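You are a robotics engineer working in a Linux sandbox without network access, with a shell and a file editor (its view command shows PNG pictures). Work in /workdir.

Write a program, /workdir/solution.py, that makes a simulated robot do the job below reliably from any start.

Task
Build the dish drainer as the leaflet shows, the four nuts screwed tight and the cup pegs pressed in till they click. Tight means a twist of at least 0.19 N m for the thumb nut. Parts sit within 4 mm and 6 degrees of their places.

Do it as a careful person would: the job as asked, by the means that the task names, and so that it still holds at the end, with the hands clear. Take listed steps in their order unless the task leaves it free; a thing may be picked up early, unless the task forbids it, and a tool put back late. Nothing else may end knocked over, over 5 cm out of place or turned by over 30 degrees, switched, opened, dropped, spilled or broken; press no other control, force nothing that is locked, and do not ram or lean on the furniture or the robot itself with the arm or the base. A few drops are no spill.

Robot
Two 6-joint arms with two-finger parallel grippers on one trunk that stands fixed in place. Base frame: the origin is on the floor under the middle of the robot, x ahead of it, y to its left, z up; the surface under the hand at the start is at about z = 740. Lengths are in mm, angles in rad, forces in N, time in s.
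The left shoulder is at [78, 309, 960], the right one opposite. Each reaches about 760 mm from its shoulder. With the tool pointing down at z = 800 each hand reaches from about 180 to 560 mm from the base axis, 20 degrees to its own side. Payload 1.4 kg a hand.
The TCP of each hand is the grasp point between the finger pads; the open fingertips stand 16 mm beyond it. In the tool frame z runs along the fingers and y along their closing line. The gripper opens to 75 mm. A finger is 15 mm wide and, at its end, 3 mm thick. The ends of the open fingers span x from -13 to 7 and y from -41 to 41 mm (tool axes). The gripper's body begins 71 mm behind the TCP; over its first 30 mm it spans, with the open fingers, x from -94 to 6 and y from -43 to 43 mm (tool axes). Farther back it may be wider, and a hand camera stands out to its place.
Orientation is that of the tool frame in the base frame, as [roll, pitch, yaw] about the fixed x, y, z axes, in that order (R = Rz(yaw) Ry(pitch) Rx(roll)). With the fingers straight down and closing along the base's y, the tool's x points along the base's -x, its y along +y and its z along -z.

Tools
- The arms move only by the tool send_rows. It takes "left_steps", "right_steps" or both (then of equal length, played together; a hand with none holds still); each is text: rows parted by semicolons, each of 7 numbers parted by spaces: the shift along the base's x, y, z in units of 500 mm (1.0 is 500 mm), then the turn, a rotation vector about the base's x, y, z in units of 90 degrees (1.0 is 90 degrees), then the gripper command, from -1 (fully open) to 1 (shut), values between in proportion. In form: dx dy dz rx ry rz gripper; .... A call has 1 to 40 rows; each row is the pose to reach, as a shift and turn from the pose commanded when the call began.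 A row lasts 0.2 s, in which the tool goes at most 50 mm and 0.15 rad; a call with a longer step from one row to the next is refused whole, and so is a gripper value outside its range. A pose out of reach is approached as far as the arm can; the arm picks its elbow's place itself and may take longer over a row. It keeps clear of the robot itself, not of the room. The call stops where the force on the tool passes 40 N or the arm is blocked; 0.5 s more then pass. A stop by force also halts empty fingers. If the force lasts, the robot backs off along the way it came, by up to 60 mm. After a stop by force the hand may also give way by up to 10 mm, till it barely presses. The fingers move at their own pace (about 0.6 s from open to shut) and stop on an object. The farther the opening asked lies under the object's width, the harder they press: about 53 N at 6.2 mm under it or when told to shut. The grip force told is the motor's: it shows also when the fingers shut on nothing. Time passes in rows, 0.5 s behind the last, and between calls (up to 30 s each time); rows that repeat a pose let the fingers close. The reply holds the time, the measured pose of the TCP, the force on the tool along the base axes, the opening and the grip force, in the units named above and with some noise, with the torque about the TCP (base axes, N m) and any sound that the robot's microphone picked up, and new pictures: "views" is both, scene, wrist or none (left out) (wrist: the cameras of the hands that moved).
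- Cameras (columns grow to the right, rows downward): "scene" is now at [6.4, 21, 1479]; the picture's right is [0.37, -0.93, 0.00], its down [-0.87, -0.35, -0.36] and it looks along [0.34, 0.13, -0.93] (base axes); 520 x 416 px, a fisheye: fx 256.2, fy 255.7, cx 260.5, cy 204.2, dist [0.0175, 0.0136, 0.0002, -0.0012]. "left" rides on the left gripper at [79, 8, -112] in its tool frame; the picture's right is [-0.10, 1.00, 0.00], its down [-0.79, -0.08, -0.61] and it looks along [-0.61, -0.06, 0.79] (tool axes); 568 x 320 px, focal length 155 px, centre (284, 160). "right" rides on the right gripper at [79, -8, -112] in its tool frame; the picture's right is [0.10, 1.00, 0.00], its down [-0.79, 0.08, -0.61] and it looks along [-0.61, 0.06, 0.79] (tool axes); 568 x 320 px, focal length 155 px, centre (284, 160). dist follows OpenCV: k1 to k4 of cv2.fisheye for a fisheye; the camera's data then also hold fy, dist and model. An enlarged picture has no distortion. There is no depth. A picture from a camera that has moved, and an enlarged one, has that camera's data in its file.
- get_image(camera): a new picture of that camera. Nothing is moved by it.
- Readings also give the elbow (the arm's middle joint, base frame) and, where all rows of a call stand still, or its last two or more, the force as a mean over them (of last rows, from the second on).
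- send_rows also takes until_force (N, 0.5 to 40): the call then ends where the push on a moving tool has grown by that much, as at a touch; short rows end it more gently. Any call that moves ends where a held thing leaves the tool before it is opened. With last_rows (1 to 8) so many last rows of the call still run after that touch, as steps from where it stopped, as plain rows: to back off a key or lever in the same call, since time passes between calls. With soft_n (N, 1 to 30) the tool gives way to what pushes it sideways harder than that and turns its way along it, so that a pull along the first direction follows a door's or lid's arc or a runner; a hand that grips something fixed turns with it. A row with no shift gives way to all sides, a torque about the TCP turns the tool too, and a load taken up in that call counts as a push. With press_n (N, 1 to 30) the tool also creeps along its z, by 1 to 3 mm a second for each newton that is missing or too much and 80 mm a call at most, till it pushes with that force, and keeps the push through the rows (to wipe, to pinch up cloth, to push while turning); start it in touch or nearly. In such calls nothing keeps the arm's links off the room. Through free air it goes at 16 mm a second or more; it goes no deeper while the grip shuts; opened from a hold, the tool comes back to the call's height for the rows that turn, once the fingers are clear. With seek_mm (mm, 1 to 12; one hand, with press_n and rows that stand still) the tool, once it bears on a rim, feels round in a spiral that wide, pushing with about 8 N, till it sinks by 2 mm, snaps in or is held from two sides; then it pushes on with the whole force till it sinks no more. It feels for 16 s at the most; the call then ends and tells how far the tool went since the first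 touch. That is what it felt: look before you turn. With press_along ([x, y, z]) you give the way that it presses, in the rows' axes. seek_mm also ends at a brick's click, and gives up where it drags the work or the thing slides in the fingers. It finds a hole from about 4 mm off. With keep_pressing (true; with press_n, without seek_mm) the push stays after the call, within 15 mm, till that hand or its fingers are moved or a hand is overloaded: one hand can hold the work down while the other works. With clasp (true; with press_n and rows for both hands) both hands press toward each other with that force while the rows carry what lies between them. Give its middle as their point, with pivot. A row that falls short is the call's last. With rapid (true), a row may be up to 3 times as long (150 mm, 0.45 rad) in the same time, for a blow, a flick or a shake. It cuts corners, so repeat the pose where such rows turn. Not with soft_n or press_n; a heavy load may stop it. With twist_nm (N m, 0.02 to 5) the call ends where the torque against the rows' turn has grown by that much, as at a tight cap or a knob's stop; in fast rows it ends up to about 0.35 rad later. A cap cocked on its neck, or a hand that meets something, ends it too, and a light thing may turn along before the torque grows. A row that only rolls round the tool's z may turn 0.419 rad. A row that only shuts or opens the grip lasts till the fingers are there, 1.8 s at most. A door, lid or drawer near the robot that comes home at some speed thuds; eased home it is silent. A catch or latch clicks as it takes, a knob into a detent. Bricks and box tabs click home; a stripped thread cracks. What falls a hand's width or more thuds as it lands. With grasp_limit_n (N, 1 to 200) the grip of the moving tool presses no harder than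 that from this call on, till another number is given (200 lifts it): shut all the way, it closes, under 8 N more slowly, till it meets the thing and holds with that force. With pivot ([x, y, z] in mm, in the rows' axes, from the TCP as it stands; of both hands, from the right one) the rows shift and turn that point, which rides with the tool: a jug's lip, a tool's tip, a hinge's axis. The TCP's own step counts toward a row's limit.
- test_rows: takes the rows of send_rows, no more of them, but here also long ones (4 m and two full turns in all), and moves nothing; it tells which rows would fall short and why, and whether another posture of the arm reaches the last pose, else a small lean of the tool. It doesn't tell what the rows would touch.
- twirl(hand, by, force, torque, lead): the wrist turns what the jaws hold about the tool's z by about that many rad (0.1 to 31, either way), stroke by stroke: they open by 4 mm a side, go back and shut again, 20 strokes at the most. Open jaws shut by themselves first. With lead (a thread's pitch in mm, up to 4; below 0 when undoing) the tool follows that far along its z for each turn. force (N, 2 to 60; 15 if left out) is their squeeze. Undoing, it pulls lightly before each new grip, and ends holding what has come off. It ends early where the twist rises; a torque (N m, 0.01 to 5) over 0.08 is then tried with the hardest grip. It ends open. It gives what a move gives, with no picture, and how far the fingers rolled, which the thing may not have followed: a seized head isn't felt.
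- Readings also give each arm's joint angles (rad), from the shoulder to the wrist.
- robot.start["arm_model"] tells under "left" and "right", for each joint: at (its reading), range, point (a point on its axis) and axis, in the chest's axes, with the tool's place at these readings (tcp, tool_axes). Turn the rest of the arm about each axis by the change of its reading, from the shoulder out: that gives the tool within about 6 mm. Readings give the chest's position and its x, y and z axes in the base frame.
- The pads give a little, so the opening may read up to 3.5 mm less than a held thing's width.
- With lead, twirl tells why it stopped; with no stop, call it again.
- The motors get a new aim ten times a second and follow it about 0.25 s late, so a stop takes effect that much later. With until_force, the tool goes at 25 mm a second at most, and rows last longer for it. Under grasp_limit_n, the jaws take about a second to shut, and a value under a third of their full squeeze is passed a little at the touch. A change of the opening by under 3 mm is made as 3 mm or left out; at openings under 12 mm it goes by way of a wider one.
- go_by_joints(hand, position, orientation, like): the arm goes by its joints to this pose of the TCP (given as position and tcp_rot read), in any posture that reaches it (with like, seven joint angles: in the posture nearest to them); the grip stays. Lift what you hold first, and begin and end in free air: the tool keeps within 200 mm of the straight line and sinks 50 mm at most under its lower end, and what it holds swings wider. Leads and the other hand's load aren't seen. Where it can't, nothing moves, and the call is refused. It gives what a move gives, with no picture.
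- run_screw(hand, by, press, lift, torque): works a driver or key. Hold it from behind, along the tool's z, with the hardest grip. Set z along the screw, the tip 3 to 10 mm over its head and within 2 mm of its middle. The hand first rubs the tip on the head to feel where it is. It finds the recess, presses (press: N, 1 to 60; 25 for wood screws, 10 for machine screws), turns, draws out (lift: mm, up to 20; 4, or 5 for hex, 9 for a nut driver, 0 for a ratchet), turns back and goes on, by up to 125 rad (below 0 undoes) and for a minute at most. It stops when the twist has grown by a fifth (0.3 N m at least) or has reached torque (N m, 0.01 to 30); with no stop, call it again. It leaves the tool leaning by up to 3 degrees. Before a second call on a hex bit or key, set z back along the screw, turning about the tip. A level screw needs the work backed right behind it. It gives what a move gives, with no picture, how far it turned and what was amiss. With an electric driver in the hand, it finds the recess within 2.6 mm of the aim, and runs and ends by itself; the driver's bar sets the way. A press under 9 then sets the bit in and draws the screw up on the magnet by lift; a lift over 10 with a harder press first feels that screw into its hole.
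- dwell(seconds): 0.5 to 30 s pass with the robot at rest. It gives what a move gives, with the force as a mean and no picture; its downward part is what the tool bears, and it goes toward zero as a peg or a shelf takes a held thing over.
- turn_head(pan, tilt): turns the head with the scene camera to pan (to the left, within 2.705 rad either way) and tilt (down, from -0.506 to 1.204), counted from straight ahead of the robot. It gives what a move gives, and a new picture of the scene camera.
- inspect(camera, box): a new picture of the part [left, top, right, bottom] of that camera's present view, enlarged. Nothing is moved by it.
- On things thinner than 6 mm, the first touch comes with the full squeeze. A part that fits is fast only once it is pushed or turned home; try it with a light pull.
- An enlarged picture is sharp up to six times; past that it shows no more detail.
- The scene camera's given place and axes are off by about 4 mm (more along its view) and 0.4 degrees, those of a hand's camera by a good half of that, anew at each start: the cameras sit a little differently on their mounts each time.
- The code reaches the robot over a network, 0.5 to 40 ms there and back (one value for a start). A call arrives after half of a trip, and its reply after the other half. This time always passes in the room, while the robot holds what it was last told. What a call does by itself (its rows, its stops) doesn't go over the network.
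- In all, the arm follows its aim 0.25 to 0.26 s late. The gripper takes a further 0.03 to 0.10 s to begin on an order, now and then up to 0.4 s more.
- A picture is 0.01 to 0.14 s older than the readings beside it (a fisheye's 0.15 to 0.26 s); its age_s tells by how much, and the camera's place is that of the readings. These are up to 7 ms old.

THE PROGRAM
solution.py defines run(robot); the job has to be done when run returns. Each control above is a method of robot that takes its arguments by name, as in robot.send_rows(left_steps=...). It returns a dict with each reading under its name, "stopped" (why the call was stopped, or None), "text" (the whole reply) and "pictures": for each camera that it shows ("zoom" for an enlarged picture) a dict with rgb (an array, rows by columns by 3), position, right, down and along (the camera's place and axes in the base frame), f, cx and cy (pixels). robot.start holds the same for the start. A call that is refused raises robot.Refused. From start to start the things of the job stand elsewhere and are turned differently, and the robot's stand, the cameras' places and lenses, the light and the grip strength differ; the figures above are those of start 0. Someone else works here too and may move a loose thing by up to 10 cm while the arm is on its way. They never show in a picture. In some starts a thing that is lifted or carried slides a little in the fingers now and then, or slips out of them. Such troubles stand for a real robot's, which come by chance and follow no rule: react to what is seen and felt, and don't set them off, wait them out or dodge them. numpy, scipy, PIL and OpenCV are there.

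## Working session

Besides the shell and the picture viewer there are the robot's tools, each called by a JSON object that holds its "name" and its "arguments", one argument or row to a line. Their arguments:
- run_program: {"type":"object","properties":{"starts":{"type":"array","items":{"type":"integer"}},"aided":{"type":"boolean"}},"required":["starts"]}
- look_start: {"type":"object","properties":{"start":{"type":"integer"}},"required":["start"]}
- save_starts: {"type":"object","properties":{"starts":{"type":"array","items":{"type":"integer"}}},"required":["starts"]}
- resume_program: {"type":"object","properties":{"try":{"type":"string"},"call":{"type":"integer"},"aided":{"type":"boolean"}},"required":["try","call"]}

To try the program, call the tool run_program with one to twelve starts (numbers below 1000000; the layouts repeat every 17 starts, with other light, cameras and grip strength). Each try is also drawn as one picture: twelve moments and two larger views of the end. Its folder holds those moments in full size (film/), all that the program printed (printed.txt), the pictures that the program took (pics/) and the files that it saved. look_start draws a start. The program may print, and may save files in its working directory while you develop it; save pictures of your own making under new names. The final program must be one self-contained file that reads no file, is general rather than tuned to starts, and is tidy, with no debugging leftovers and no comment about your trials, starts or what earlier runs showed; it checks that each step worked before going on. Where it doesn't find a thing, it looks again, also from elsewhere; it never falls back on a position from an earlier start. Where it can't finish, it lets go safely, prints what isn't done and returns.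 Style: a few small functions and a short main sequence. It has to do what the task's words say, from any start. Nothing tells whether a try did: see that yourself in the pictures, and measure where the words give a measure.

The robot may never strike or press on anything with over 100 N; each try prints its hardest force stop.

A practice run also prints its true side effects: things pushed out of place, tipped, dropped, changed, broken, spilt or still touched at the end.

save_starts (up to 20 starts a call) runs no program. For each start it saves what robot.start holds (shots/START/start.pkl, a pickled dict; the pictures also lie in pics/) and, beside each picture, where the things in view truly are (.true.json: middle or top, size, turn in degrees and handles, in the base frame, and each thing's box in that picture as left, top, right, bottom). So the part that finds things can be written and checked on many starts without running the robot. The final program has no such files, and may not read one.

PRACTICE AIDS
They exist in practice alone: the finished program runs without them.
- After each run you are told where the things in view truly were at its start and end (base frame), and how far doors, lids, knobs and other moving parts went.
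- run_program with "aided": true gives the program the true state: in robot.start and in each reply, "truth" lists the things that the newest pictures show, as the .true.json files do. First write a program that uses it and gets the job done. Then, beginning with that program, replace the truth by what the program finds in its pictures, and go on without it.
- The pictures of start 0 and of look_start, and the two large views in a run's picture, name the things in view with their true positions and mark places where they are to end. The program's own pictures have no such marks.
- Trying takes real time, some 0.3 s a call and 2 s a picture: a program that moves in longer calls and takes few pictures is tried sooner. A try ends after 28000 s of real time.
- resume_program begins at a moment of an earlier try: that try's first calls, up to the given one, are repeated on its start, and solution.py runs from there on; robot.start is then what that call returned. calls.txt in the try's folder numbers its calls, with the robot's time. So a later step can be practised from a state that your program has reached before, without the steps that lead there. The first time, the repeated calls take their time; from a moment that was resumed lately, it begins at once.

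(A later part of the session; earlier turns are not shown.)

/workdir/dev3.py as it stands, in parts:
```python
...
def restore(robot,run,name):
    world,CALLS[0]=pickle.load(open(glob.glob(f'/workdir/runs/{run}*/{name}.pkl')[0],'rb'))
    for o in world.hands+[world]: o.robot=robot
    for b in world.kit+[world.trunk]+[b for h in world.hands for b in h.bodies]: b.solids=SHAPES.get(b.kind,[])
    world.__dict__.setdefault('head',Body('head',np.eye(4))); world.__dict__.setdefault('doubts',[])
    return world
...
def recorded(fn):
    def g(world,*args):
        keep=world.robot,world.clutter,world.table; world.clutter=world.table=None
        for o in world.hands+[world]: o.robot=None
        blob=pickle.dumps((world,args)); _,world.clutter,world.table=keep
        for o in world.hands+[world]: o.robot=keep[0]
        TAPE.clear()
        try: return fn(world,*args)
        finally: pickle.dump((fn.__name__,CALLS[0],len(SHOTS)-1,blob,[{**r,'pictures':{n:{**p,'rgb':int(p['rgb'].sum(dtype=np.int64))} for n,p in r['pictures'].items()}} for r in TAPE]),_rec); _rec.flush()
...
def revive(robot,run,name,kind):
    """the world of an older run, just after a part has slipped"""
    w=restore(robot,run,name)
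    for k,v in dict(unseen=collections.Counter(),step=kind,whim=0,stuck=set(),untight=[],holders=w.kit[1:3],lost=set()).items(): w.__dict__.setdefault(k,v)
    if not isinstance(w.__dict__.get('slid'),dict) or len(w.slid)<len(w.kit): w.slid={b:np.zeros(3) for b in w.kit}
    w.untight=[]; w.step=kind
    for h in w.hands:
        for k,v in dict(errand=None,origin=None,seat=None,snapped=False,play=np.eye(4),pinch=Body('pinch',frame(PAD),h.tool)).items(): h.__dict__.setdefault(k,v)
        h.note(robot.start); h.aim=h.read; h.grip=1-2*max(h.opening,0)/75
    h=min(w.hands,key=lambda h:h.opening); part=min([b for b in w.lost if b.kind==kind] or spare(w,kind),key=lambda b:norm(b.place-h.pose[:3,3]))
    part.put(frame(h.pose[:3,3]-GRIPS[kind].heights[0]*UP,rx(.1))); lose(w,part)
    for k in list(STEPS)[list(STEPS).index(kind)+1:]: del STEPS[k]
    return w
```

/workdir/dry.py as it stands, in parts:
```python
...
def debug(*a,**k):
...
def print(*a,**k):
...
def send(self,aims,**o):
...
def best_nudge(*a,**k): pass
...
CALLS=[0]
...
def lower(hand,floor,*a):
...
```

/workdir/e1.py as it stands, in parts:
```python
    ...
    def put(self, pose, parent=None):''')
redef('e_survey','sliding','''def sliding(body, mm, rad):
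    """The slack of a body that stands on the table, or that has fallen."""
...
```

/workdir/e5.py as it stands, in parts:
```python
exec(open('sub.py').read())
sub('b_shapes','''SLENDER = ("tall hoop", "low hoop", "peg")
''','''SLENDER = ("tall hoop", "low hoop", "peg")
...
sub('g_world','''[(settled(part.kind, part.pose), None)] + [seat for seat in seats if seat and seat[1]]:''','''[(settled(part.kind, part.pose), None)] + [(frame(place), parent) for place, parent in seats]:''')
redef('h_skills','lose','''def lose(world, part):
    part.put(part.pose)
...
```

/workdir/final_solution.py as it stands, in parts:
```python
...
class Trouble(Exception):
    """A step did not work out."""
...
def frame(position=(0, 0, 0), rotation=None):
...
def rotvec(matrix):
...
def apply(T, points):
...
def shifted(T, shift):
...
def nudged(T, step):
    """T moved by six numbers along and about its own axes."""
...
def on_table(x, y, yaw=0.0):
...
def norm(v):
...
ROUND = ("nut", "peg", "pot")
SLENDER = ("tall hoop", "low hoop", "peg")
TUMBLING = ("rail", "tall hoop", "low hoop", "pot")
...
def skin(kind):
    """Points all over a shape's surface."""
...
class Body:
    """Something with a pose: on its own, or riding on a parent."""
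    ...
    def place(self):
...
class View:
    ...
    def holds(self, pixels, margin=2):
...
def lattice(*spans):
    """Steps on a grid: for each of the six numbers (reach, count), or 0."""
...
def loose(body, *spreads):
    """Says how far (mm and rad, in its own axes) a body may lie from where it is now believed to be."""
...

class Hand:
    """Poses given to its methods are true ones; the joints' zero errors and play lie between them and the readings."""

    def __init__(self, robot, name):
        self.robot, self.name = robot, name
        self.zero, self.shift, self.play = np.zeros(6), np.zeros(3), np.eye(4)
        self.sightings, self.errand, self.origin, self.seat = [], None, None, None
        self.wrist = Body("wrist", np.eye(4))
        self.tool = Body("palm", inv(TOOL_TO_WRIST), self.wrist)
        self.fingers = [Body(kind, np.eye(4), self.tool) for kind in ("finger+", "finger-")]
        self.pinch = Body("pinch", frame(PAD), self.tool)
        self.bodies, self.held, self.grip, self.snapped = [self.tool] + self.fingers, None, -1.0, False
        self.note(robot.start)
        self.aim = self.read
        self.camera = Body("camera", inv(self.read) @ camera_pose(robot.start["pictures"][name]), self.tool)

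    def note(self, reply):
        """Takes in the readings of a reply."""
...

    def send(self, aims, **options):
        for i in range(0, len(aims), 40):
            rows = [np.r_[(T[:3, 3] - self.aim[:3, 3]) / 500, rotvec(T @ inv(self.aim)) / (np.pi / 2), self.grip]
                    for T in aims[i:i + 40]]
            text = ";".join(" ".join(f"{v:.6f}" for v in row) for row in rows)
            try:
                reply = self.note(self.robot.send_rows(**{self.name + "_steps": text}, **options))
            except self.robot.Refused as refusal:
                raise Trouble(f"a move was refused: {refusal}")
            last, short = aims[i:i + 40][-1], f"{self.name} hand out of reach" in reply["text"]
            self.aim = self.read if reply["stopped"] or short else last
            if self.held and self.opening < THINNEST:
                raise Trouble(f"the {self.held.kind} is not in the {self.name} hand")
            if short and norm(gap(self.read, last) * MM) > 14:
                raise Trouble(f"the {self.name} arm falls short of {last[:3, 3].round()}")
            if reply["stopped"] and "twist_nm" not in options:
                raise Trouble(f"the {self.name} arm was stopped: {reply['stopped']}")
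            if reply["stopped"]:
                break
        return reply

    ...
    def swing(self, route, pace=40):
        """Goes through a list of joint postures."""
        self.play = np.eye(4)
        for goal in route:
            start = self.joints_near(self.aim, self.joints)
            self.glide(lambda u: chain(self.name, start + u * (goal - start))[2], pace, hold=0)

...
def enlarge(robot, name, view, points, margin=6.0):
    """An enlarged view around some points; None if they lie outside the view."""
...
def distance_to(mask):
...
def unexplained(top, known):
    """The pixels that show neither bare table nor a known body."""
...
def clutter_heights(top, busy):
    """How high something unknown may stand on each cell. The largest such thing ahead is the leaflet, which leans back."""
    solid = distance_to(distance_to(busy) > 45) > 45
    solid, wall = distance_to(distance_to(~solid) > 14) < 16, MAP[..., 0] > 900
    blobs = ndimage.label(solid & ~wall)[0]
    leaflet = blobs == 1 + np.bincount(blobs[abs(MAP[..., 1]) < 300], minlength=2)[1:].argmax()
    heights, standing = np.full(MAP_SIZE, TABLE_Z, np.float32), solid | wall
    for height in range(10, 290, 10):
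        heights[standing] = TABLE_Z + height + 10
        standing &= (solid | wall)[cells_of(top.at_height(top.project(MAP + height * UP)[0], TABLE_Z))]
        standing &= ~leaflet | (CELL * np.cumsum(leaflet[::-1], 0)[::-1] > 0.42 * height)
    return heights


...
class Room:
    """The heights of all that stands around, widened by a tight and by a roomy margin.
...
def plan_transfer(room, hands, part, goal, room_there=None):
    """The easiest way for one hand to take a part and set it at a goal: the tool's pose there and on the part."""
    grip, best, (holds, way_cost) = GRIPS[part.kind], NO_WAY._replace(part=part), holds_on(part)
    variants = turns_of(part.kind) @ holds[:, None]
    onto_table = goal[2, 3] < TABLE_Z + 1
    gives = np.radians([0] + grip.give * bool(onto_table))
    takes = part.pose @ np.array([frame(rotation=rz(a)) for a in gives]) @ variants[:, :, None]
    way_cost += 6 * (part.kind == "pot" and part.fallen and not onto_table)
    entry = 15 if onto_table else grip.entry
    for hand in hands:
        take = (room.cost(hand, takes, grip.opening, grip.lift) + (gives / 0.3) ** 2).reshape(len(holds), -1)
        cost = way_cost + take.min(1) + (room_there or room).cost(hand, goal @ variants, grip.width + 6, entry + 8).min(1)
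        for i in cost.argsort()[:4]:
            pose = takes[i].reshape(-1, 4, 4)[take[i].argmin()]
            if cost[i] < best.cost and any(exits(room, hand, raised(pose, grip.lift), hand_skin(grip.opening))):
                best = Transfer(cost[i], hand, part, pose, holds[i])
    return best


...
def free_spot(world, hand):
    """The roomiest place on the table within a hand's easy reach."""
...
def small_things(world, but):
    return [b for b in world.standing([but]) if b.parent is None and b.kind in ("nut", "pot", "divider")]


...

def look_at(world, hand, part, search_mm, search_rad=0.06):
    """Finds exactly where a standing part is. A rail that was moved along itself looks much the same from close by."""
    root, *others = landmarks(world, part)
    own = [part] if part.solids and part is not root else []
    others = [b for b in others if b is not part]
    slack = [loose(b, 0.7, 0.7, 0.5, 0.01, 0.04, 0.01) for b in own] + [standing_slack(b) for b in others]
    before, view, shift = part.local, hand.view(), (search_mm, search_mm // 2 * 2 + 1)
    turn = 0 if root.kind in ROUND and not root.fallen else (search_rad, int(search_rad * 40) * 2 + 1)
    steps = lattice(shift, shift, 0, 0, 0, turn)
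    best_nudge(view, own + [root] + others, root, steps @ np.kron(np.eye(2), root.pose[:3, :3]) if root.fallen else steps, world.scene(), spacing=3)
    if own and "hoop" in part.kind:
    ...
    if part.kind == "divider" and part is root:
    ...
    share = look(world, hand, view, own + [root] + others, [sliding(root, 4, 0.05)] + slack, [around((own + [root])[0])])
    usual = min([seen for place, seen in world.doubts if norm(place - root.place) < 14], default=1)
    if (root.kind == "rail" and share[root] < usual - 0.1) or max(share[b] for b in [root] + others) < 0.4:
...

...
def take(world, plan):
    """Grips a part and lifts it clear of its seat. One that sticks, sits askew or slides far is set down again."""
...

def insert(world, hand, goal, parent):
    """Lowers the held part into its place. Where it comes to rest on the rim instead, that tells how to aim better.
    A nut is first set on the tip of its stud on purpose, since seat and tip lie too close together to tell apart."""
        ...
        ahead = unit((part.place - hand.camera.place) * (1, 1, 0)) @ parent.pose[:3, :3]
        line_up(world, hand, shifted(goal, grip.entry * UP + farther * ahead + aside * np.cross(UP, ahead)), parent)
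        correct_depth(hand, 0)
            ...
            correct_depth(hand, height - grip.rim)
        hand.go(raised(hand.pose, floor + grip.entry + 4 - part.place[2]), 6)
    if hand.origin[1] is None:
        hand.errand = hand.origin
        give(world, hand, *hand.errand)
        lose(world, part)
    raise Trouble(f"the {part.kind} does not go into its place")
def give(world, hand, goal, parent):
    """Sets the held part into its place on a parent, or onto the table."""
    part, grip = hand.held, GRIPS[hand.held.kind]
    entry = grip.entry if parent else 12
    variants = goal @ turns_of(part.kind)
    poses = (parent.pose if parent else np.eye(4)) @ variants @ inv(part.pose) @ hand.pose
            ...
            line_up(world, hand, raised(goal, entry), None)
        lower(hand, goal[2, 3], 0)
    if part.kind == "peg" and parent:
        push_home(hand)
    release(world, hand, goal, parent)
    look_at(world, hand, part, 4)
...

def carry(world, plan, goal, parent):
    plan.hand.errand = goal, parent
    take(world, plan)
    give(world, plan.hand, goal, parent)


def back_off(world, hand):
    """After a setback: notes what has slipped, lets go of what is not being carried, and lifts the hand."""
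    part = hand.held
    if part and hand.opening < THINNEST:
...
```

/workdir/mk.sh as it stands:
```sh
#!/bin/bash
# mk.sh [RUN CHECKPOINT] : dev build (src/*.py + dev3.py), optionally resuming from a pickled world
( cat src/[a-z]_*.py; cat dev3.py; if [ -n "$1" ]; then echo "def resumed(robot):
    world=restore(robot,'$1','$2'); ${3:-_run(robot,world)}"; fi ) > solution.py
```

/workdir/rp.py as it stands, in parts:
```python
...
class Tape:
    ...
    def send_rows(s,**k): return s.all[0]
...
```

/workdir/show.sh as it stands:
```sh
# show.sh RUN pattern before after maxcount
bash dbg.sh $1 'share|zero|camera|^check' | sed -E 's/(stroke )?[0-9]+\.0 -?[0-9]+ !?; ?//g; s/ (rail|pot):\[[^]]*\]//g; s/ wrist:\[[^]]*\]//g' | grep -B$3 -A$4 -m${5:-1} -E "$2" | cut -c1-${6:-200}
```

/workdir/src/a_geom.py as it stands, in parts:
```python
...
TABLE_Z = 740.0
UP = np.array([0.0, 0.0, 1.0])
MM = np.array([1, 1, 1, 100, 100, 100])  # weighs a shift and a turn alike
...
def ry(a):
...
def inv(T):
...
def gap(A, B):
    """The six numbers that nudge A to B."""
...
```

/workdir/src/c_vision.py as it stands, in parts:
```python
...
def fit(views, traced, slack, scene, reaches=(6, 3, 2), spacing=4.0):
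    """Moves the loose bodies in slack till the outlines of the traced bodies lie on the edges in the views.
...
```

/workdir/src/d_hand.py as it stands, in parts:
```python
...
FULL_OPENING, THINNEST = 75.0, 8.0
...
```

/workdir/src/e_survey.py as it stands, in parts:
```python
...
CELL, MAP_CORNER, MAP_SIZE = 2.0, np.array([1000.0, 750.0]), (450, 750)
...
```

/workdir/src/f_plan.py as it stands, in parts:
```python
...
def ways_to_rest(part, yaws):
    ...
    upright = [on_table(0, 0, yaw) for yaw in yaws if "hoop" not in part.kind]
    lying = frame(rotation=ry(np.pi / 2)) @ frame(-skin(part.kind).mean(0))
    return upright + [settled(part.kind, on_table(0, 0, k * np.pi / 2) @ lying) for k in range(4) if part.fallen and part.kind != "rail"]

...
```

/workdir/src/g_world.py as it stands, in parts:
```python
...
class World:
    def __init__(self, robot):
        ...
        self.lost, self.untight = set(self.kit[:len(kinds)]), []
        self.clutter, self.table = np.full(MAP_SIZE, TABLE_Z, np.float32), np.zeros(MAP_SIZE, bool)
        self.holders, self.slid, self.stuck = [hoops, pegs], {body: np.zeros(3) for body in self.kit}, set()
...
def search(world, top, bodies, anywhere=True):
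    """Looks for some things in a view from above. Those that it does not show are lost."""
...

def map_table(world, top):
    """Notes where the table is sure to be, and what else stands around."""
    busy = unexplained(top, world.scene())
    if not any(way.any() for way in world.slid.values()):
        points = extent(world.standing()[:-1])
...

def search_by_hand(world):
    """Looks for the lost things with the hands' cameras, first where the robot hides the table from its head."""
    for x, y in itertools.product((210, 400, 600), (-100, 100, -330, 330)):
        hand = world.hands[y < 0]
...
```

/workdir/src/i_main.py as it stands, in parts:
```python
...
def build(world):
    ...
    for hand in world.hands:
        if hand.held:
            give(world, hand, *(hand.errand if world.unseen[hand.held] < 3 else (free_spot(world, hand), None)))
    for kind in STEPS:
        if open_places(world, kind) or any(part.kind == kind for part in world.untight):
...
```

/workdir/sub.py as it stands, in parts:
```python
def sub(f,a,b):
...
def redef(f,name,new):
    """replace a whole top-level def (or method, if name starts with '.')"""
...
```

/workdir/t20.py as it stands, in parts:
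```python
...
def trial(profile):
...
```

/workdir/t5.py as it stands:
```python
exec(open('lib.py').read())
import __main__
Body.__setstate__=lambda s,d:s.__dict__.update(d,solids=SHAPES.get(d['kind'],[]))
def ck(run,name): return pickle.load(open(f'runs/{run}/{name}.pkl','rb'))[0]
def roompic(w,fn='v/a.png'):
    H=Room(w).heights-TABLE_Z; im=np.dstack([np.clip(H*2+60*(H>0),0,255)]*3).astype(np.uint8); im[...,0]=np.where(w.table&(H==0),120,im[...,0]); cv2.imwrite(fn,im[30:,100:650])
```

```bash
cd /workdir; python - <<'E'
exec(open('sub.py').read())
redef('d_hand','.send','''    def send(self, aims, **options):
        for batch in [aims[i:i + 40] for i in range(0, len(aims), 40)]:
            rows = [np.r_[(T[:3, 3] - self.aim[:3, 3]) / 500, rotvec(T @ inv(self.aim)) / (np.pi / 2), self.grip] for T in batch]
            text = ";".join(" ".join(f"{v:.6f}" for v in row) for row in rows)
            try:
                reply = self.note(self.robot.send_rows(**{self.name + "_steps": text}, **options))
            except self.robot.Refused as refusal:
                raise Trouble(f"a move was refused: {refusal}")
            self.aim = self.read if reply["stopped"] else aim_reached([self.aim] + batch, reply["text"])
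            if self.held and self.opening < THINNEST:
                raise Trouble(f"the {self.held.kind} is not in the {self.name} hand")
            if reply["stopped"] and "twist_nm" not in options:
                raise Trouble(f"the {self.name} arm was stopped: {reply['stopped']}")
            if reply["stopped"]:
                break
            if norm(gap(self.aim, batch[-1]) * MM) > 14:
                raise Trouble(f"the {self.name} arm falls short of {batch[-1][:3, 3].round()}")
        return reply
''')
sub('d_hand','''class Hand:
''','''def aim_reached(aims, text):
    """How far a call has got along its aims, by its reply: a row that falls short is the last."""
    short = re.search(r"out of reach.*?row (\\d+).*?short by ([\\d.]+) mm and ([\\d.]+) rad", text)
    if not short:
        return aims[-1]
    row, missing = int(short[1]), np.hypot(float(short[2]), MM[3] * float(short[3]))
    back = gap(aims[row], aims[row - 1])
    return nudged(aims[row], back * min(missing / (norm(back * MM) + 1e-6), 1))


class Hand:
''')
sub('d_hand','''        """Goes through a list of joint postures."""
        self.play = np.eye(4)
''','''        """Goes through a list of joint postures. In free air the arm rests near its aim, or else that was noted wrongly."""
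        self.play = np.eye(4)
        if norm(gap(self.aim, self.read) * MM) > 7:
            debug("RESYNC", gap(self.aim, self.read) * K, CALLS[0])  # DEV
            self.aim = self.read
''')
sub('d_hand','self.sightings, self.errand, self.origin, self.seat = [], None, None, None','self.sightings, self.errands, self.origin, self.seat = [], [], None, None')

# errands
sub('h_skills','''        hand.errand = hand.origin
        give(world, hand, *hand.errand)
''','''        hand.errands = []
        give(world, hand, *hand.origin)
''')
redef('h_skills','carry','''def carry(world, plan, goal, parent):
    """Takes a part to a goal. After a setback on the way, a place on a parent is tried twice more; then the part is put back,
    or a small one onto any free spot, to be taken afresh."""
    part = plan.part
    back = [(part.local, part.parent)] * (part.kind not in SMALL or part.fallen)
    plan.hand.errands = [(goal, parent)] * 2 * bool(parent) + back * (4 if part.parent else 2)
    take(world, plan)
    give(world, plan.hand, goal, parent)
''')
sub('i_main','''        if hand.held:
            give(world, hand, *(hand.errand if world.unseen[hand.held] < 3 else (free_spot(world, hand), None)))
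''','''        if hand.held and hand.errands and world.unseen[hand.held] < 3:
            give(world, hand, *hand.errands.pop(0))
        elif hand.held:
            give(world, hand, free_spot(world, hand), None)
''')
sub('b_shapes','''SLENDER =''','''SMALL = ("nut", "pot", "divider")
SLENDER =''')
sub('f_plan','b.kind in ("nut", "pot", "divider")]','b.kind in SMALL]')
sub('h_skills','''        lower(hand, goal[2, 3], 0)
''','''        lower(hand, goal[2, 3], 0)
        if part.place[2] - goal[2, 3] > 6.5 and goal[2, 2] > 0.99:
            raise Trouble(f"something lies where the {part.kind} was to be set down")
''')
# tilted nut
sub('f_plan','''    way_cost += 6 * (part.kind == "pot" and part.fallen and not onto_table)
''','''    if not onto_table:
        way_cost += 6 * (part.kind == "pot" and part.fallen) + 6 * (part.kind == "nut") * (-holds[:, 2, 2] < np.cos(0.65))
''')
# leaflet
sub('e_survey','''    heights, standing = np.full(MAP_SIZE, TABLE_Z, np.float32), solid | wall
''','''    solid &= ~leaflet | (distance_to(distance_to(~leaflet) > 45) < 64)
    heights, standing = np.full(MAP_SIZE, TABLE_Z, np.float32), solid | wall
''')
sub('e_survey','''The largest such thing ahead is the leaflet, which leans back."""''','''The largest such thing ahead is the leaflet, which leans back;
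    what sticks out from it narrowly is only a shadow."""''')
# nut on edge
sub('h_skills','''def look_at(world, hand, part''','''def on_edge(world, hand, view, nut, upright):
    """Whether a view shows a nut standing on its edge, better than the share it shows of an upright one. If so, notes how."""
    before, scene, trials = nut.local, world.scene(), []
    view = enlarge(world.robot, hand.name, view, apply(before, 2.2 * skin("nut"))) or view
    for yaw in np.radians(np.arange(-90, 90, 15)):
        nut.local = on_table(*before[:2, 3], yaw) @ frame((-7, 0, 12.7), ry(np.pi / 2))
        best_nudge(view, [nut], nut, lattice(0, (14, 15), (14, 15), 0, 0, 0), scene, 2.5)
        trials.append((fit([view], [nut], [loose(nut, 0, 3, 3, 0.15, 0, 0)], scene, (5, 3, 2))[0][nut], nut.local))
    share, pose = max(trials, key=lambda trial: trial[0])
    debug("edge %.2f %.2f" % (upright, share), apply(pose, (0, 0, 7)), np.degrees(np.arctan2(pose[1, 2], pose[0, 2])).round())  # DEV
    nut.local = pose if share > max(upright + 0.1, 0.6) else before
    return nut.fallen


def look_at(world, hand, part''')
sub('h_skills','''    usual = min(''','''    if part.kind == "nut" and part is root and not part.fallen and share[part] < 0.6 and on_edge(world, hand, view, part, share[part]):
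        raise Trouble("a nut stands on its edge")
    usual = min(''')
E
grep -n "errand\b" src/*.py dev3.py dry.py inj.py; sed -i "s/dict(errand=None,/dict(errands=[],/" dev3.py; cat rp.py | head -40
```

```text
dev3.py:116:        for k,v in dict(errand=None,origin=None,seat=None,snapped=False,play=np.eye(4),pinch=Body('pinch',frame(PAD),h.tool)).items(): h.__dict__.setdefault(k,v)
# replay of recorded looks: exec after lib.py.  recs(run) -> list; play(rec, fn=None, before=None)
import sys
K=np.array([1,1,1,1e3,1e3,1e3])
def debug(*a,**k): pass
LAST=[]
def snap(views,bodies,world,tag=''): LAST[:]=[views,bodies,world]
for _c in (Body,Solid,Hand,World): setattr(sys.modules['__main__'],_c.__name__,_c)
Body.__setstate__=lambda s,d:s.__dict__.update({'fallen':False,**d},solids=SHAPES.get(d['kind'],[]))
NAMES={'rail':('drainer rail',10),'nut':('thumb nut',7),'tall hoop':('tall hoop',61),'low hoop':('low hoop',43.5),'peg':('cup peg',50),'pot':('cutlery pot',40),'divider':('pot divider',50),'base':('drainer base',21),'hoop holder':('hoop holder',17),'peg holder':('peg holder',10)}
def recs(run):
    d=glob.glob(f'/workdir/runs/{run}*')[0]; ix=d+'/sums.pkl'
    if not os.path.exists(ix): pickle.dump({int(cv2.imread(f).sum(dtype=np.int64)):f for f in glob.glob(d+'/pics/*.png')},open(ix,'wb'))
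    sums=pickle.load(open(ix,'rb')); out=[]; f=open(d+'/looks.pkl','rb')
    while True:
        try: name,call,shot,blob,tape=pickle.load(f)
        except EOFError: return out
        w,args=pickle.loads(blob); part=args[0].held if name=='sight' else args[1]
        out.append(dict(run=run,name=name,call=call,shot=shot,blob=blob,tape=tape,sums=sums,kind=part.kind,wide=name=='sight' and args[2],parent=(args[1] if name=='sight' else part.parent) and (args[1] if name=='sight' else part.parent).kind))
class Tape:
    Refused=KeyError
    def __init__(s,rec):
        s.q=[{**r,'pictures':{n:{**p,'rgb':cv2.imread(rec['sums'][p['rgb']])[...,::-1].copy()} for n,p in r['pictures'].items()}} for r in rec['tape']]; s.all=list(s.q)
    def send_rows(s,**k): return s.all[0]
    def inspect(s,**k):
        z=s.all[1:]; s.n=getattr(s,'n',-1)+1; return z[min(s.n,len(z)-1)]
def play(rec,before=None):
    world,args=pickle.loads(rec['blob']); t=Tape(rec); hand=args[0]; part=hand.held if rec['name']=='sight' else args[1]
    for o in world.hands+[world]: o.robot=t
    if before: before(world,hand,part)
    try: globals()[rec['name']](world,*args); err=None
    except Trouble as e: err=str(e)
    return world,hand,part,err,[x for r in t.all for x in r.get('truth') or []]
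def error(world,part,truth):
    n,h=NAMES[part.kind]; c=apply(part.pose,(0,0,h)); P=[t for t in truth if t['name']==n]; B=[t for t in truth if t['name']=='drainer base']
    if not P: return None
    t=min(P,key=lambda t:norm(c-t['centre']))
    if B and world.base in LAST[1] and part is not world.base:
        return apply(inv(world.base.pose),c)-apply(inv(on_table(*B[0]['centre'][:2],np.radians(B[0]['yaw']))),t['centre'])
    return np.array([np.nan,np.nan,c[2]-t['centre'][2]])
def shot(name='v/a.png'):
```

```bash
cd /workdir; python - <<'E'
exec(open('sub.py').read())
redef('h_skills','carry','''def carry(world, plan, goal, parent):
    """Takes a part to a goal, and notes where it is to go after each setback on the way: to that place again; at length,
    if it came from the table, back there, or a small one onto any free spot, to be taken afresh."""
    part = plan.part
    again, back = [(goal, parent)] * bool(parent), [(part.local, part.parent)] * (part.kind not in SMALL or bool(part.fallen))
    plan.hand.errands = again * (7 if part.parent else 2) + back * 2
    take(world, plan)
    give(world, plan.hand, goal, parent)
''')
sub('h_skills','    entry = grip.entry if parent else 12\n','    entry = grip.entry if parent is world.base else grip.lift if parent else 12\n')
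sub('h_skills','        insert(world, hand, goal, parent)\n','        insert(world, hand, goal, parent, entry)\n')
sub('h_skills','def insert(world, hand, goal, parent):','def insert(world, hand, goal, parent, entry):')
sub('h_skills','shifted(goal, grip.entry * UP +','shifted(goal, entry * UP +')
sub('h_skills','floor + grip.entry + 4','floor + entry + 4')
sub('h_skills','''    if part.kind == "peg" and parent:
        push_home''','''    if part.kind == "peg" and parent is world.base:
        push_home''')
sub('f_plan','''for k in range(4) if part.fallen and part.kind != "rail"]''','''for k in range(4) if aslant]''')
sub('f_plan','''    lying = frame(rotation=ry(np.pi / 2)) @ frame(-skin(part.kind).mean(0))
''','''    lying, aslant = frame(rotation=ry(np.pi / 2)) @ frame(-skin(part.kind).mean(0)), part.fallen and part.kind not in ("rail", "nut")
''')
E
sed -i 's/aslant/may_lie/g' src/f_plan.py
grep CHECKPOINT runs/065_start193/debug.txt | tail -4; grep CHECKPOINT runs/065_start201/debug.txt | tail -3; (python dry.py 14 15 > /tmp/o1 & python dry.py 9 3 > /tmp/o2; wait; cut -c1-260 /tmp/o1 /tmp/o2)
```

```text
CHECKPOINT nut 1480
CHECKPOINT nut2 1480
CHECKPOINT nut 1583
CHECKPOINT nut2 1583
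CHECKPOINT nut2 721
CHECKPOINT nut1s 838
CHECKPOINT nut1 938
14 56s 1073s ~nut2.0 ~nut2.6 ~nut3.5 |S(-140,20)0.1 l1.2 l0.3 | l0.0 (0,156) l0.2 (10,156) l1.0 (0,156) l11.1 R10.6 r0.6 (10,144) | r1.0 r1.7 Xinf R1.6 hoopS(-62,3)0.0 r0.6 hoopS(38,-3)0.0 | r3.0 r0.1 r0.1 | l0.0 l0.0 l0.0 | r1.5 | Xinf R11.5 r0.8
15 51s 991s ~nut0.5 ~nut0.5 |S(-110,30)0.1 l0.3 l0.0 | r0.0 (0,156) r0.0 (0,156) l0.7 (35,108) l1.1 (28,72) | r2.0 r1.7 Xinf R1.5 hoopS(-62,0)0.0 r0.5 hoopS(38,-0)0.0 | r2.7 r0.0 r0.0 | l0.4 l0.0 l0.5 | r1.2 | r0.8
9 52s 985s |S(-30,-20)inf l0.0 l0.0 | r0.0 (0,156) l0.0 (0,156) r0.2 (0,156) l3.1 (0,156) | l1.5 r1.6 r0.6 | r2.8 r0.1 r0.0 | l0.0 l0.0 l0.0 | r0.0 | r0.0
3 52s 963s ~nut0.6 |S(-110,20)0.2 l0.6 l1.6 | r0.0 (0,156) r0.0 (0,156) r0.4 (20,96) r0.8 (35,96) | Xinf R2.0 hoopS(-33,3)0.0 r1.8 Xinf R3.2 ~div0.3 hoopS(-62,6)0.0 r0.7 Xinf R1.2 hoopS(-62,6)0.0 r0.2 hoopS(133,-15)0.0 | r2.6 r0.0 r0.0 | l0.7 l0.3 l0.3 | r0.0 
```

```bash
cd /workdir; sed -i 's/+ 6 \* (part.kind == "nut")/+ 10 * (part.kind == "nut")/' src/f_plan.py; sed -i "s/^    world.__dict__.setdefault('head'/    for h in world.hands: h.__dict__.setdefault('errands',[])\n&/" dev3.py; ./mk.sh 065_start193 nut2 "[STEPS.pop(k) for k in list(STEPS)[2:]]; world.whim=0; _run(robot,world)"; tail -3 solution.py; python -c "import ast;ast.parse(open('solution.py').read());print('ok')"; grep -n "def build" -A22 src/i_main.py | grep -n straighten
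```

```text
    return w
def resumed(robot):
    world=restore(robot,'065_start193','nut2'); [STEPS.pop(k) for k in list(STEPS)[2:]]; world.whim=0; _run(robot,world)
ok
15:109-        if not [hoop for hoop in sorted(hoops, key=lambda b: -b.local[0, 3]) if straighten(world, hoop)]:
```

```bash
cd /workdir; ./mk.sh 065_start193 nut2 "[STEPS.pop(k) for k in list(STEPS)[2:]]; globals()['straighten']=lambda *a:False; world.whim=0; _run(robot,world)"; python -c "import ast;ast.parse(open('solution.py').read());print('ok')"
```

```text
ok
```

{"name": "resume_program", "arguments": {
  "try": "065_start193",
  "call": 1583,
  "aided": true
}}

```text
start 193: the program ran to its end; ended at 4418 s after 509 calls; force stops 0; side effects: none; picture: runs/066_start193/film.png
truly, at the start (base frame, mm): drainer base middle [506.0, 8.0, 761.0], turned 83.0 degrees; drainer rail middle [483.0, 211.0, 750.0], turned -1.0 degrees; drainer rail middle [471.0, 264.0, 750.0], turned -1.0 degrees; tall hoop middle [488.0, -247.0, 806.0], turned 5.0 degrees; tall hoop middle [446.0, -251.0, 806.0], turned 5.0 degrees; tall hoop middle [404.0, -255.0, 806.0], turned 5.0 degrees; low hoop middle [363.0, -258.0, 788.0], turned 5.0 degrees; low hoop middle [321.0, -262.0, 788.0], turned 5.0 degrees; low hoop middle [279.0, -266.0, 788.0], turned 5.0 degrees; cutlery pot middle [661.0, -257.0, 780.0], turned 179.0 degrees; pot divider middle [577.0, -294.0, 790.0], turned 172.0 degrees; thumb nut middle [285.0, 219.0, 747.0], turned -41.0 degrees; thumb nut middle [335.0, 151.0, 747.0], turned 7.0 degrees; thumb nut middle [340.0, 92.0, 747.0], turned 173.0 degrees; thumb nut middle [275.0, 53.0, 747.0], turned 79.0 degrees; cup peg middle [285.0, 344.0, 795.0],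 turned -73.0 degrees
truly, at the end (base frame, mm): drainer base middle [356.0, -3.0, 761.0], turned 84.0 degrees; drainer rail middle [358.0, -3.0, 759.0], turned -97.0 degrees; drainer rail middle [279.0, 6.0, 759.0], turned -96.0 degrees; tall hoop middle [488.0, -247.0, 806.0], turned 5.0 degrees; tall hoop middle [446.0, -251.0, 806.0], turned 5.0 degrees; tall hoop middle [404.0, -255.0, 806.0], turned 5.0 degrees; low hoop middle [363.0, -258.0, 788.0], turned 5.0 degrees; low hoop middle [321.0, -262.0, 788.0], turned 5.0 degrees; low hoop middle [279.0, -266.0, 788.0], turned 5.0 degrees; cutlery pot middle [661.0, -257.0, 780.0], turned 179.0 degrees; pot divider middle [577.0, -294.0, 790.0], turned 172.0 degrees; thumb nut middle [265.0, -118.0, 776.0], turned -32.0 degrees; thumb nut middle [399.0, 315.0, 753.0], turned 115.0 degrees; thumb nut middle [372.0, 121.0, 776.0], turned -111.0 degrees; thumb nut middle [293.0, 130.0, 776.0], turned -79.0 degrees; cup peg middle [285.0, 344.0, 795.0], turned -73.0 degrees
Setback: a nut stands on its edge
Setback: a nut stands on its edge
Setback: the base is not where it was
Setback: no hand can bring a nut to its place
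Setback: a nut stands on its edge
Setback: no hand can bring a nut to its place
Setback: a nut stands on its edge
Setback: no hand can bring a nut to its place
Setback: a nut stands on its edge
Setback: no hand can bring a nut to its place
Not done: nut not built in
real time 714
```

```bash
cd /workdir; bash dbg.sh 066_start193 | grep -E "^(edge|plan|SETBACK|relay|shift|find|strokes)" | cut -c1-150 | head -24; bash show.sh 066_start193 "SETBACK the base" 9 3 1 150
```

```text
find nut 0.45 [178.2 -583.4 740.] s0c1597
find nut 0.3 [296.7 264.7 740.] s1c1602
find nut 0.37 [301. 260.1 740.] s2c1610
find nut 0.42 [176.9 -201.2 740.] s3c1617
find nut 0.56 [298.1 262. 740.] s4c1625
find nut 0.0 [299.9 257.5 740.] s5c1634
find nut 0.4 [748.2 -172. 740.] s6c1642
find nut 0.36 [735.1 -151.1 740.] s7c1649
find nut 0.33 [297.7 258.2 740.] s8c1656
find nut 0.73 [298. 260.4 740.] s9c1662
shift [0. 0 0.] base inf
plan nut 0.0 left [400.6 317.2 740.] [125. -2. 35.]
edge 0.36 0.83 [397.2 317.9 752.7] 22.0
SETBACK a nut stands on its edge [<lambda>, build, do_step, add_next, <genexpr>, add_part, carry, take, approach, g, look_at] 1671
find nut 0.53 [177.7 -581.8 740.] s11c1687
find nut 0.29 [294.9 265.8 740.] s12c1692
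find nut 0.37 [300.7 259.9 740.] s13c1700
find nut 0.33 [177.2 -201.6 740.] s14c1707
find nut 0.38 [301.5 258. 740.] s15c1715
find nut 0.0 [298. 260.4 740.] s16c1724
find nut 0.42 [217.6 121.1 740.] s17c1732
find nut 0.34 [734.3 -149.3 740.] s18c1739
find nut 0.43 [218.3 285.7 740.] s19c1746
find nut 0.8 [298.5 260.4 740.] s20c1752
  bear 2.6 [3. -0.2 0.8]
  bear 2.9 [-0.5 -0.9 9.9]
  bear 1.8 [-4.8 2. 17.]
  slide [0. 0 0.] 1.00 1.00
  look {nut: 0.88, base: 0.69, rail: 0.25} pinch:[0.1 -0.1 0 -0.1 -14.4 0.1] base:[0.3 0.2 0 0 0 -4.9] s32c1842
  TRUE nut held [-6.3 3.5 -1.5] tilt 0 rel [1.5 2.4 -1.5]
  seated 0 0 [-3.4 0.8 -1.5 -3.4 -4.6 17.3]
  look {nut: 0.27, base: 0.23, rail: 0.13} base:[-2.7 -1.2 0 0 0 -17.8] nut:[0 0 0 0.5 -2.4 0] s33c1850
  TRUE nut stand [1.6 -0.2 0] tilt 0 rel [0.2 -1. 0]
SETBACK the base is not where it was [<lambda>, build, do_step, add_next, <genexpr>, add_part, carry, give, g, look_at] 1850
CHECKPOINT nut 1865
shift [0. 0 0.] base inf
CHECKPOINT nut1s 1865
```

```bash
cd /workdir; bash dbg.sh 066_start193 | grep -E "^(edge|plan|relay|strokes)" | cut -c1-150 | head -12; cat lib.py; cat > v1.py <<'E'
exec(open('t5.py').read())
np.set_printoptions(precision=1,suppress=True,linewidth=200)
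w=ck('066_start193','nut1'); roompic(w)
for h in w.hands: h.errands=[]
for b in w.standing(): print(b.kind,b.place,b.fallen) if b.kind in('nut','peg holder') else 0
nut=[b for b in w.kit if b.kind=='nut' and b.parent is None][0]
print(nut.pose, nut in w.lost)
E
python v1.py
```

```text
plan nut 0.0 left [400.6 317.2 740.] [125. -2. 35.]
edge 0.36 0.83 [397.2 317.9 752.7] 22.0
plan nut inf None [390.7 315.2 752.7] [-125. -2. 35.]
relay 17.41574361169943
plan nut inf None [390.7 315.2 752.7] [-125. -2. 35.]
plan nut 0.0 left [298.5 260.4 740.] [125. -2. 35.]
edge 0.39 0.93 [299.9 260. 752.7] -40.0
plan nut 13.7 left [294.5 264.5 752.7] [125. -2. 35.]
strokes 2.12128210633983 [0 24. -132.]
plan nut inf None [390.7 315.2 752.7] [-125. -2. 35.]
relay 17.029055820097664
plan nut inf None [390.7 315.2 752.7] [-125. -2. 35.]
import glob, pickle, os
for _f in sorted(glob.glob('/workdir/src/[a-z]_*.py')):
    exec(compile(open(_f).read(),_f,'exec'))
from PIL import Image
np.set_printoptions(precision=2,suppress=True,linewidth=170)
def load(run):
    return pickle.load(open(glob.glob(f'/workdir/runs/{run}*')[0]+'/log.pkl','rb'))
def readpose(r,h): return frame(r[h+'_position'],Rotation.from_euler('xyz',r[h+'_tcp_rot']).as_matrix())
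def overlay(view,bodies,scene=None,scale=2,allo=False,edges=None):
    im=cv2.resize(view.rgb,None,fx=scale,fy=scale,interpolation=cv2.INTER_CUBIC)
    def dots(px,col):
        for p in px:
            x,y=((p+0.5)*scale-0.5).round().astype(int)
            if 0<=x<im.shape[1] and 0<=y<im.shape[0]: im[y,x]=col; 
    for b in bodies:
        if allo:
            for s in b.solids:
                old=s.traced; s.traced=True
            P,_,_=outline(b,view,2.0); px,d=view.project(P); dots(px[d>20],(255,0,255))
        else:
            e=Edges(b,view,scene or bodies,1.5); dots(e.pixels(),(255,0,255))
    return im
def grid(ims,cols,out):
    h=max(i.shape[0] for i in ims);w=max(i.shape[1] for i in ims)
    M=np.zeros((h*((len(ims)+cols-1)//cols),w*cols,3),np.uint8)
    for k,i in enumerate(ims): M[(k//cols)*h:(k//cols)*h+i.shape[0],(k%cols)*w:(k%cols)*w+i.shape[1]]=i
    Image.fromarray(M).save(out)
def hand_bodies(T,opening):
    tool=Body('palm',T)
    return [tool,Body('finger+',frame((0,opening/2,0)),tool),Body('finger-',frame((0,-opening/2,0)),tool)]
def truth_scene(things):
    out=[]
    for t in things:
        k={'drainer base':'base','drainer rail':'rail','cutlery pot':'pot','pot divider':'divider','thumb nut':'nut','cup peg':'peg'}.get(t['name'],t['name'])
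        out.append(Body(k,frame((*t['centre'][:2],t['foot_top_z'][0]),rz(np.radians(t['yaw'])))))
    return out
import sys, json
def debug(*a,**k): pass
def snap(*a,**k): pass
for _c in (Body,Solid,Hand,World): setattr(sys.modules['__main__'],_c.__name__,_c)
def picture(d,n):
    f=glob.glob(f'{d}/pics/{n:03d}_*.png')[0]; p=json.load(open(f[:-3]+'json')); p['rgb']=np.array(Image.open(f).convert('RGB')); return p
peg holder [337.7 361.  740. ] False
nut [ 264.2 -117.5  768.8] False
nut [292.2 131.1 768.6] False
nut [388.8 315.4 752.7] True
nut [371.8 122.2 768.6] False
[[  0.   -0.4   0.9 388.8]
 [  0.    0.9   0.4 315.4]
 [ -1.   -0.    0.  752.7]
 [  0.    0.    0.    1. ]] False
```

```bash
cd /workdir; bash show.sh 065_start194 "SETBACK no hand" 3 14 1 130 | grep -v -E "look|TRUE"; echo; bash dbg.sh 065_start190 | grep -B70 -m1 "SETBACK the rail does" | grep -E "seated|lower|^plan" | cut -c1-200 | tail -12;  bash dbg.sh 065_start190 | grep -B30 -m1 "SETBACK the rail does" | grep -E "TRUE|look" | sed -E 's/ wrist:\[[^]]*\]//' | cut -c1-150 | tail -8
```

```text
  turns 6.02 base [0.4 -0.4 0 0 0 -2.3]
CHECKPOINT nut1 942
plan nut inf None [243.4 188.4 740.] [125. 78. 35.]
SETBACK no hand can bring a nut to its place [<lambda>, build, do_step, add_next] 942
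find nut 0.59 [178.9 602.7 740.] s81c957
find nut 0.37 [167.5 -160. 740.] s82c962
find nut 0.91 [244.2 188.6 740.] s83c971
CHECKPOINT nut 971
shift [0. 0 0.] base inf
CHECKPOINT nut1 971
plan nut inf None [244.2 188.6 740.] [125. 78. 35.]
relay 2.7113567897230584 [240. 130. 740.]
  there nut [-0.8 1.7 1.1] [-0.4 -0.4 0.5 -3.3 1.7 1.4]
  lifted nut 24.4 [1.9 -0.7 -1.7] 0.4

  seated 0 0 [2.9 -1.9 30. -8.4 -11.7 4.6]
32.0 0 -0.3; lower 30.0 0 0.7; lower 28.9 1 6.3; lower 29.8 2 4.4; lower 29.2 3 3.4; lower 29.5 4 4.8; lower 30.0 5 2.5; lower 30.2 6 2.1;
  seated 0 2.5 [9. -1.1 30.5 -10.6 -5.7 2.8]
31.8 0 -3.0; lower 30.1 0 1.2; lower 30.0 1 1.2; lower 29.8 2 2.1; lower 29.8 3 2.9; lower 30.0 4 0.2; lower 29.6 5 0.2; lower 29.6 6 1.1;
  seated 0 -2.5 [0.9 -1.3 29.8 -1. -10.4 4.]
32.1 0 -1.7; lower 29.9 0 2.1; lower 29.6 1 2.8; lower 29.6 2 2.5; lower 29.5 3 1.0; lower 29.4 4 0.6; lower 29.1 5 1.1; lower 29.2 6 3.2;
  seated 0 5 [9.8 -1.3 29.7 -3.3 -10.4 3.2]
32.5 0 -0.6; lower 30.2 0 0.7; lower 28.5 1 6.8; lower 29.1 2 3.9; lower 29.5 3 2.5; lower 29.6 4 2.9; lower 29.5 5 1.7; lower 29.4 6 0.8;
  seated 0 -5 [1.4 -1.6 30. -3.9 -7.2 2.9]
6.2 0 0.3; lower 0.7 0 -0.2; lower -1.8 0 2.4; lower -2.8 1 7.6;
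  look {rail: 0.96, base: 0.53} pinch:[0 0 -0.1 -0.1 8.2 0.2] base:[0.1 0 0 0 0 -0.5] s37c351
  TRUE rail held [-1.6 -2.3 -1.9] tilt 1 rel [2. -4.9 -1.9]
  look {rail: 0.96, base: 0.51} pinch:[0.1 0 0 -0.3 18.1 0.3] base:[0.1 0 0 0 0 0.1] s38c363
  TRUE rail held [-0.6 -1.4 -2.2] tilt 0 rel [1.1 -5.8 -2.2]
  look {rail: 0.94} pinch:[-0.1 -0.1 0.2 -0.4 16.5 -0.1] s39c370
  TRUE rail held [-7.8 7.3 -0.8] tilt 1 
  look {rail: 0.95} rail:[0.7 -0.3 0 0 0 1.1] s40c383
  TRUE rail stand [-8.5 7.2 0] tilt 0 
```

```bash
cd /workdir; cat > v2.py <<'E'
exec(open('t5.py').read())
np.set_printoptions(precision=1,suppress=True,linewidth=200)
w=ck('065_start194','nut1')
nut=[b for b in w.kit if b.kind=='nut' and b.parent is None][0]
print([(b.kind,b.place.round()) for b in w.standing() if b.parent is None])
room=Room(w,[nut]); cv2.imwrite('v/a.png',np.clip((room.heights-740)*2+60*(room.heights>740),0,255).astype(np.uint8)[150:,100:500])
import sys
for kind in sys.argv[1:]:
  print(kind,'   ',' '.join(f'{y:4d}' for y in range(0,520,30)))
  w.clutter[:]=TABLE_Z
  room=Room(w,w.kit)
  for x in range(300,170,-15):
    row=[]
    for y in range(0,520,30):
        b=Body(kind,on_table(x,y)); p=plan_transfer(room,w.hands,b,on_table(380,200))
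        row.append(f'{p.cost:4.1f}')
    print(x,'   ',' '.join(row))
E
python v2.py nut
```

```text
[('base', array([365., -48., 740.])), ('hoop holder', array([ 405., -278.,  740.])), ('peg holder', array([388., 306., 740.])), ('divider', array([ 359., -387.,  740.])), ('pot', array([ 512., -418.,  740.])), ('nut', array([240., 131., 740.])), ('trunk', array([0., 0., 0.]))]
nut        0   30   60   90  120  150  180  210  240  270  300  330  360  390  420  450  480  510
300      0.0  0.0  0.0  0.0  0.0  0.0  0.0  0.0  0.0  0.0  0.0  0.0  0.0  0.0  0.0  0.0  0.0  0.0
285      0.0  0.0  0.0  0.0  0.0  0.0  0.0  0.0  0.0  0.0  0.0  0.0  0.0  0.0  0.0  0.0  0.0  0.0
270      0.0  0.0  0.0  0.0  0.0  0.0  0.0  0.0  0.0  0.0  0.0  0.0  0.0  0.0  0.0  0.0  0.0  0.0
255      0.0  0.0  0.0  0.0  0.0  0.0  0.0  0.0  0.0  0.0  0.0  0.0  0.0  0.0  0.0  0.0  0.0  0.0
240      0.0  0.0  0.0  0.0  0.0  0.0  0.0  0.0  0.0  0.0  0.0  0.0  0.0  0.0  0.0  0.0  0.0  0.0
225      0.2  0.2  0.2  0.2  0.2  0.2  0.2  0.2  0.2  0.2  0.2  0.2  0.2  0.2  0.2  0.2  0.2  0.2
210      0.2  0.2  0.2  0.2  0.2  0.2  0.2  0.2  0.2  0.2  0.8  0.2  0.2  0.2  0.2  0.2  0.2  0.2
195      1.3  1.3  1.3  1.3  1.3  1.3  1.3  1.3  1.3  1.3  2.3  1.3  1.3  1.3  1.3  1.3  1.3  1.3
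180      3.2  3.2  3.2  3.2  3.2  3.2  3.2  3.2  inf  inf  inf  inf  inf  3.2  3.2  3.2  3.2  3.2
```

View /workdir/v/a.png

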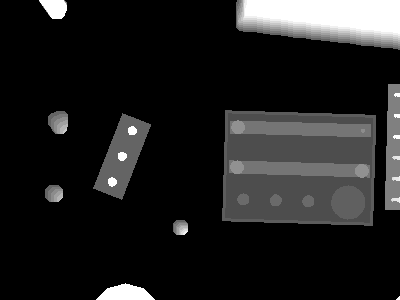

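```bash
cd /workdir; python - <<'E'
exec(open('sub.py').read())
sub('g_world','''    busy = unexplained(top, world.scene())
''','''    busy = world.busy & unexplained(top, world.standing())
''')
sub('g_world','''    map_table(world, top)
    return top
''','''    world.busy = unexplained(top, world.scene())
    map_table(world, top)
    return top
''')
sub('g_world','''self.clutter, self.table = np.full(MAP_SIZE, TABLE_Z, np.float32), np.zeros(MAP_SIZE, bool)''','''self.clutter, self.table, self.busy = np.full(MAP_SIZE, TABLE_Z, np.float32), np.zeros(MAP_SIZE, bool), None''')
sub('i_main','''    search_by_hand(world)
''','''    search_by_hand(world)
    map_table(world, top)
''')
E
sed -i 's/keep=world.robot,world.clutter,world.table; world.clutter=world.table=None/keep=world.robot,world.clutter,world.table,world.busy; world.clutter=world.table=world.busy=None/; s/_,world.clutter,world.table=keep/_,world.clutter,world.table,world.busy=keep/' dev3.py; grep -n "map_table\|survey" dry.py | cut -c1-200; python sh.py 065_start190 17 19 37;  bash dbg.sh 065_start190 | grep -E "s1[6-9]c|s2[0-2]c" -A1 | cut -c1-210
```

```text
3:D=pickle.load(open('v/surveys.pkl','rb')); START=load('021')[0][2]; K=np.ones(6); OUT=[]
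38:def survey(world):
45:    world.lost=set(); P,H,rgb,C,f,c=D[L]; map_table(world,View(dict(rgb=rgb,f=f,cx=c[0]+.5,cy=c[1]+.5),Body('camera',C)))
  look {rail: 0.96, base: 0.53} wrist:[0.3 -0.1 0.2 0.3 2.4 -0.1] pinch:[0 0.1 -0.1 0 2.7 -0.1] base:[-0.1 -0.1 0 0 0 0.3] s16c227
  TRUE rail held [-1. -1.8 -1.7] tilt 1 rel [2.7 -6.5 -1.7]
--
  look {rail: 0.97, base: 0.53} wrist:[-0.1 -0.1 -0.1 -0.3 -1.9 0.3] pinch:[0 0.1 -0.1 0 2.7 -0.2] base:[0 -0.1 0 0 0 -0.2] s17c231
  TRUE rail held [-0.5 -1.9 -2.] tilt 1 rel [2.2 -6.4 -2.]
--
  look {rail: 0.97, base: 0.52} wrist:[-0.2 0 -0.1 -0.6 -1.5 2.2] pinch:[0 0 -0.1 -0.1 6.9 0.4] base:[0.1 0 0 0 0 0.5] s18c243
  TRUE rail held [-0.3 -1.2 -2.] tilt 1 rel [2. -7. -2.]
--
  look {rail: 0.96, base: 0.53} wrist:[0.3 -0.1 0.4 0.3 3.8 -3.6] pinch:[0.1 0 -0.1 -0.1 7.2 0.3] base:[-0.1 -0.1 0 0 0 -1.5] s19c247
  TRUE rail held [0.1 -1.6 -1.1] tilt 1 rel [1.6 -6.6 -1.1]
--
  look {rail: 0.96, base: 0.53} wrist:[0 0 0 -2.4 -1.9 0.8] pinch:[0 0 0 -0.2 6.9 0.3] base:[0 0 0 0 0 -0.3] s20c251
  TRUE rail held [-1. -2.3 -1.5] tilt 2 rel [2.5 -5.8 -1.5]
--
  look {rail: 0.96, base: 0.53} wrist:[-0.1 -0.1 -0.1 0.2 -0.8 0.6] pinch:[0.1 0 -0.1 -0.1 7.2 0.4] base:[0.1 -0.1 0 0 0 0] s21c255
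  TRUE rail held [-0.3 -2.2 -2.1] tilt 1 rel [1.8 -5.9 -2.1]
--
  look {rail: 0.96, base: 0.49} wrist:[-0.2 -0.1 -0.1 1.8 0.2 2.4] pinch:[0 0 -0.1 -0.1 7.5 0.2] base:[0.2 -0.1 0 0 0 0.8] s22c267
  TRUE rail held [-0.3 -1.7 -2.2] tilt 0 rel [1.7 -6.3 -2.2]
```

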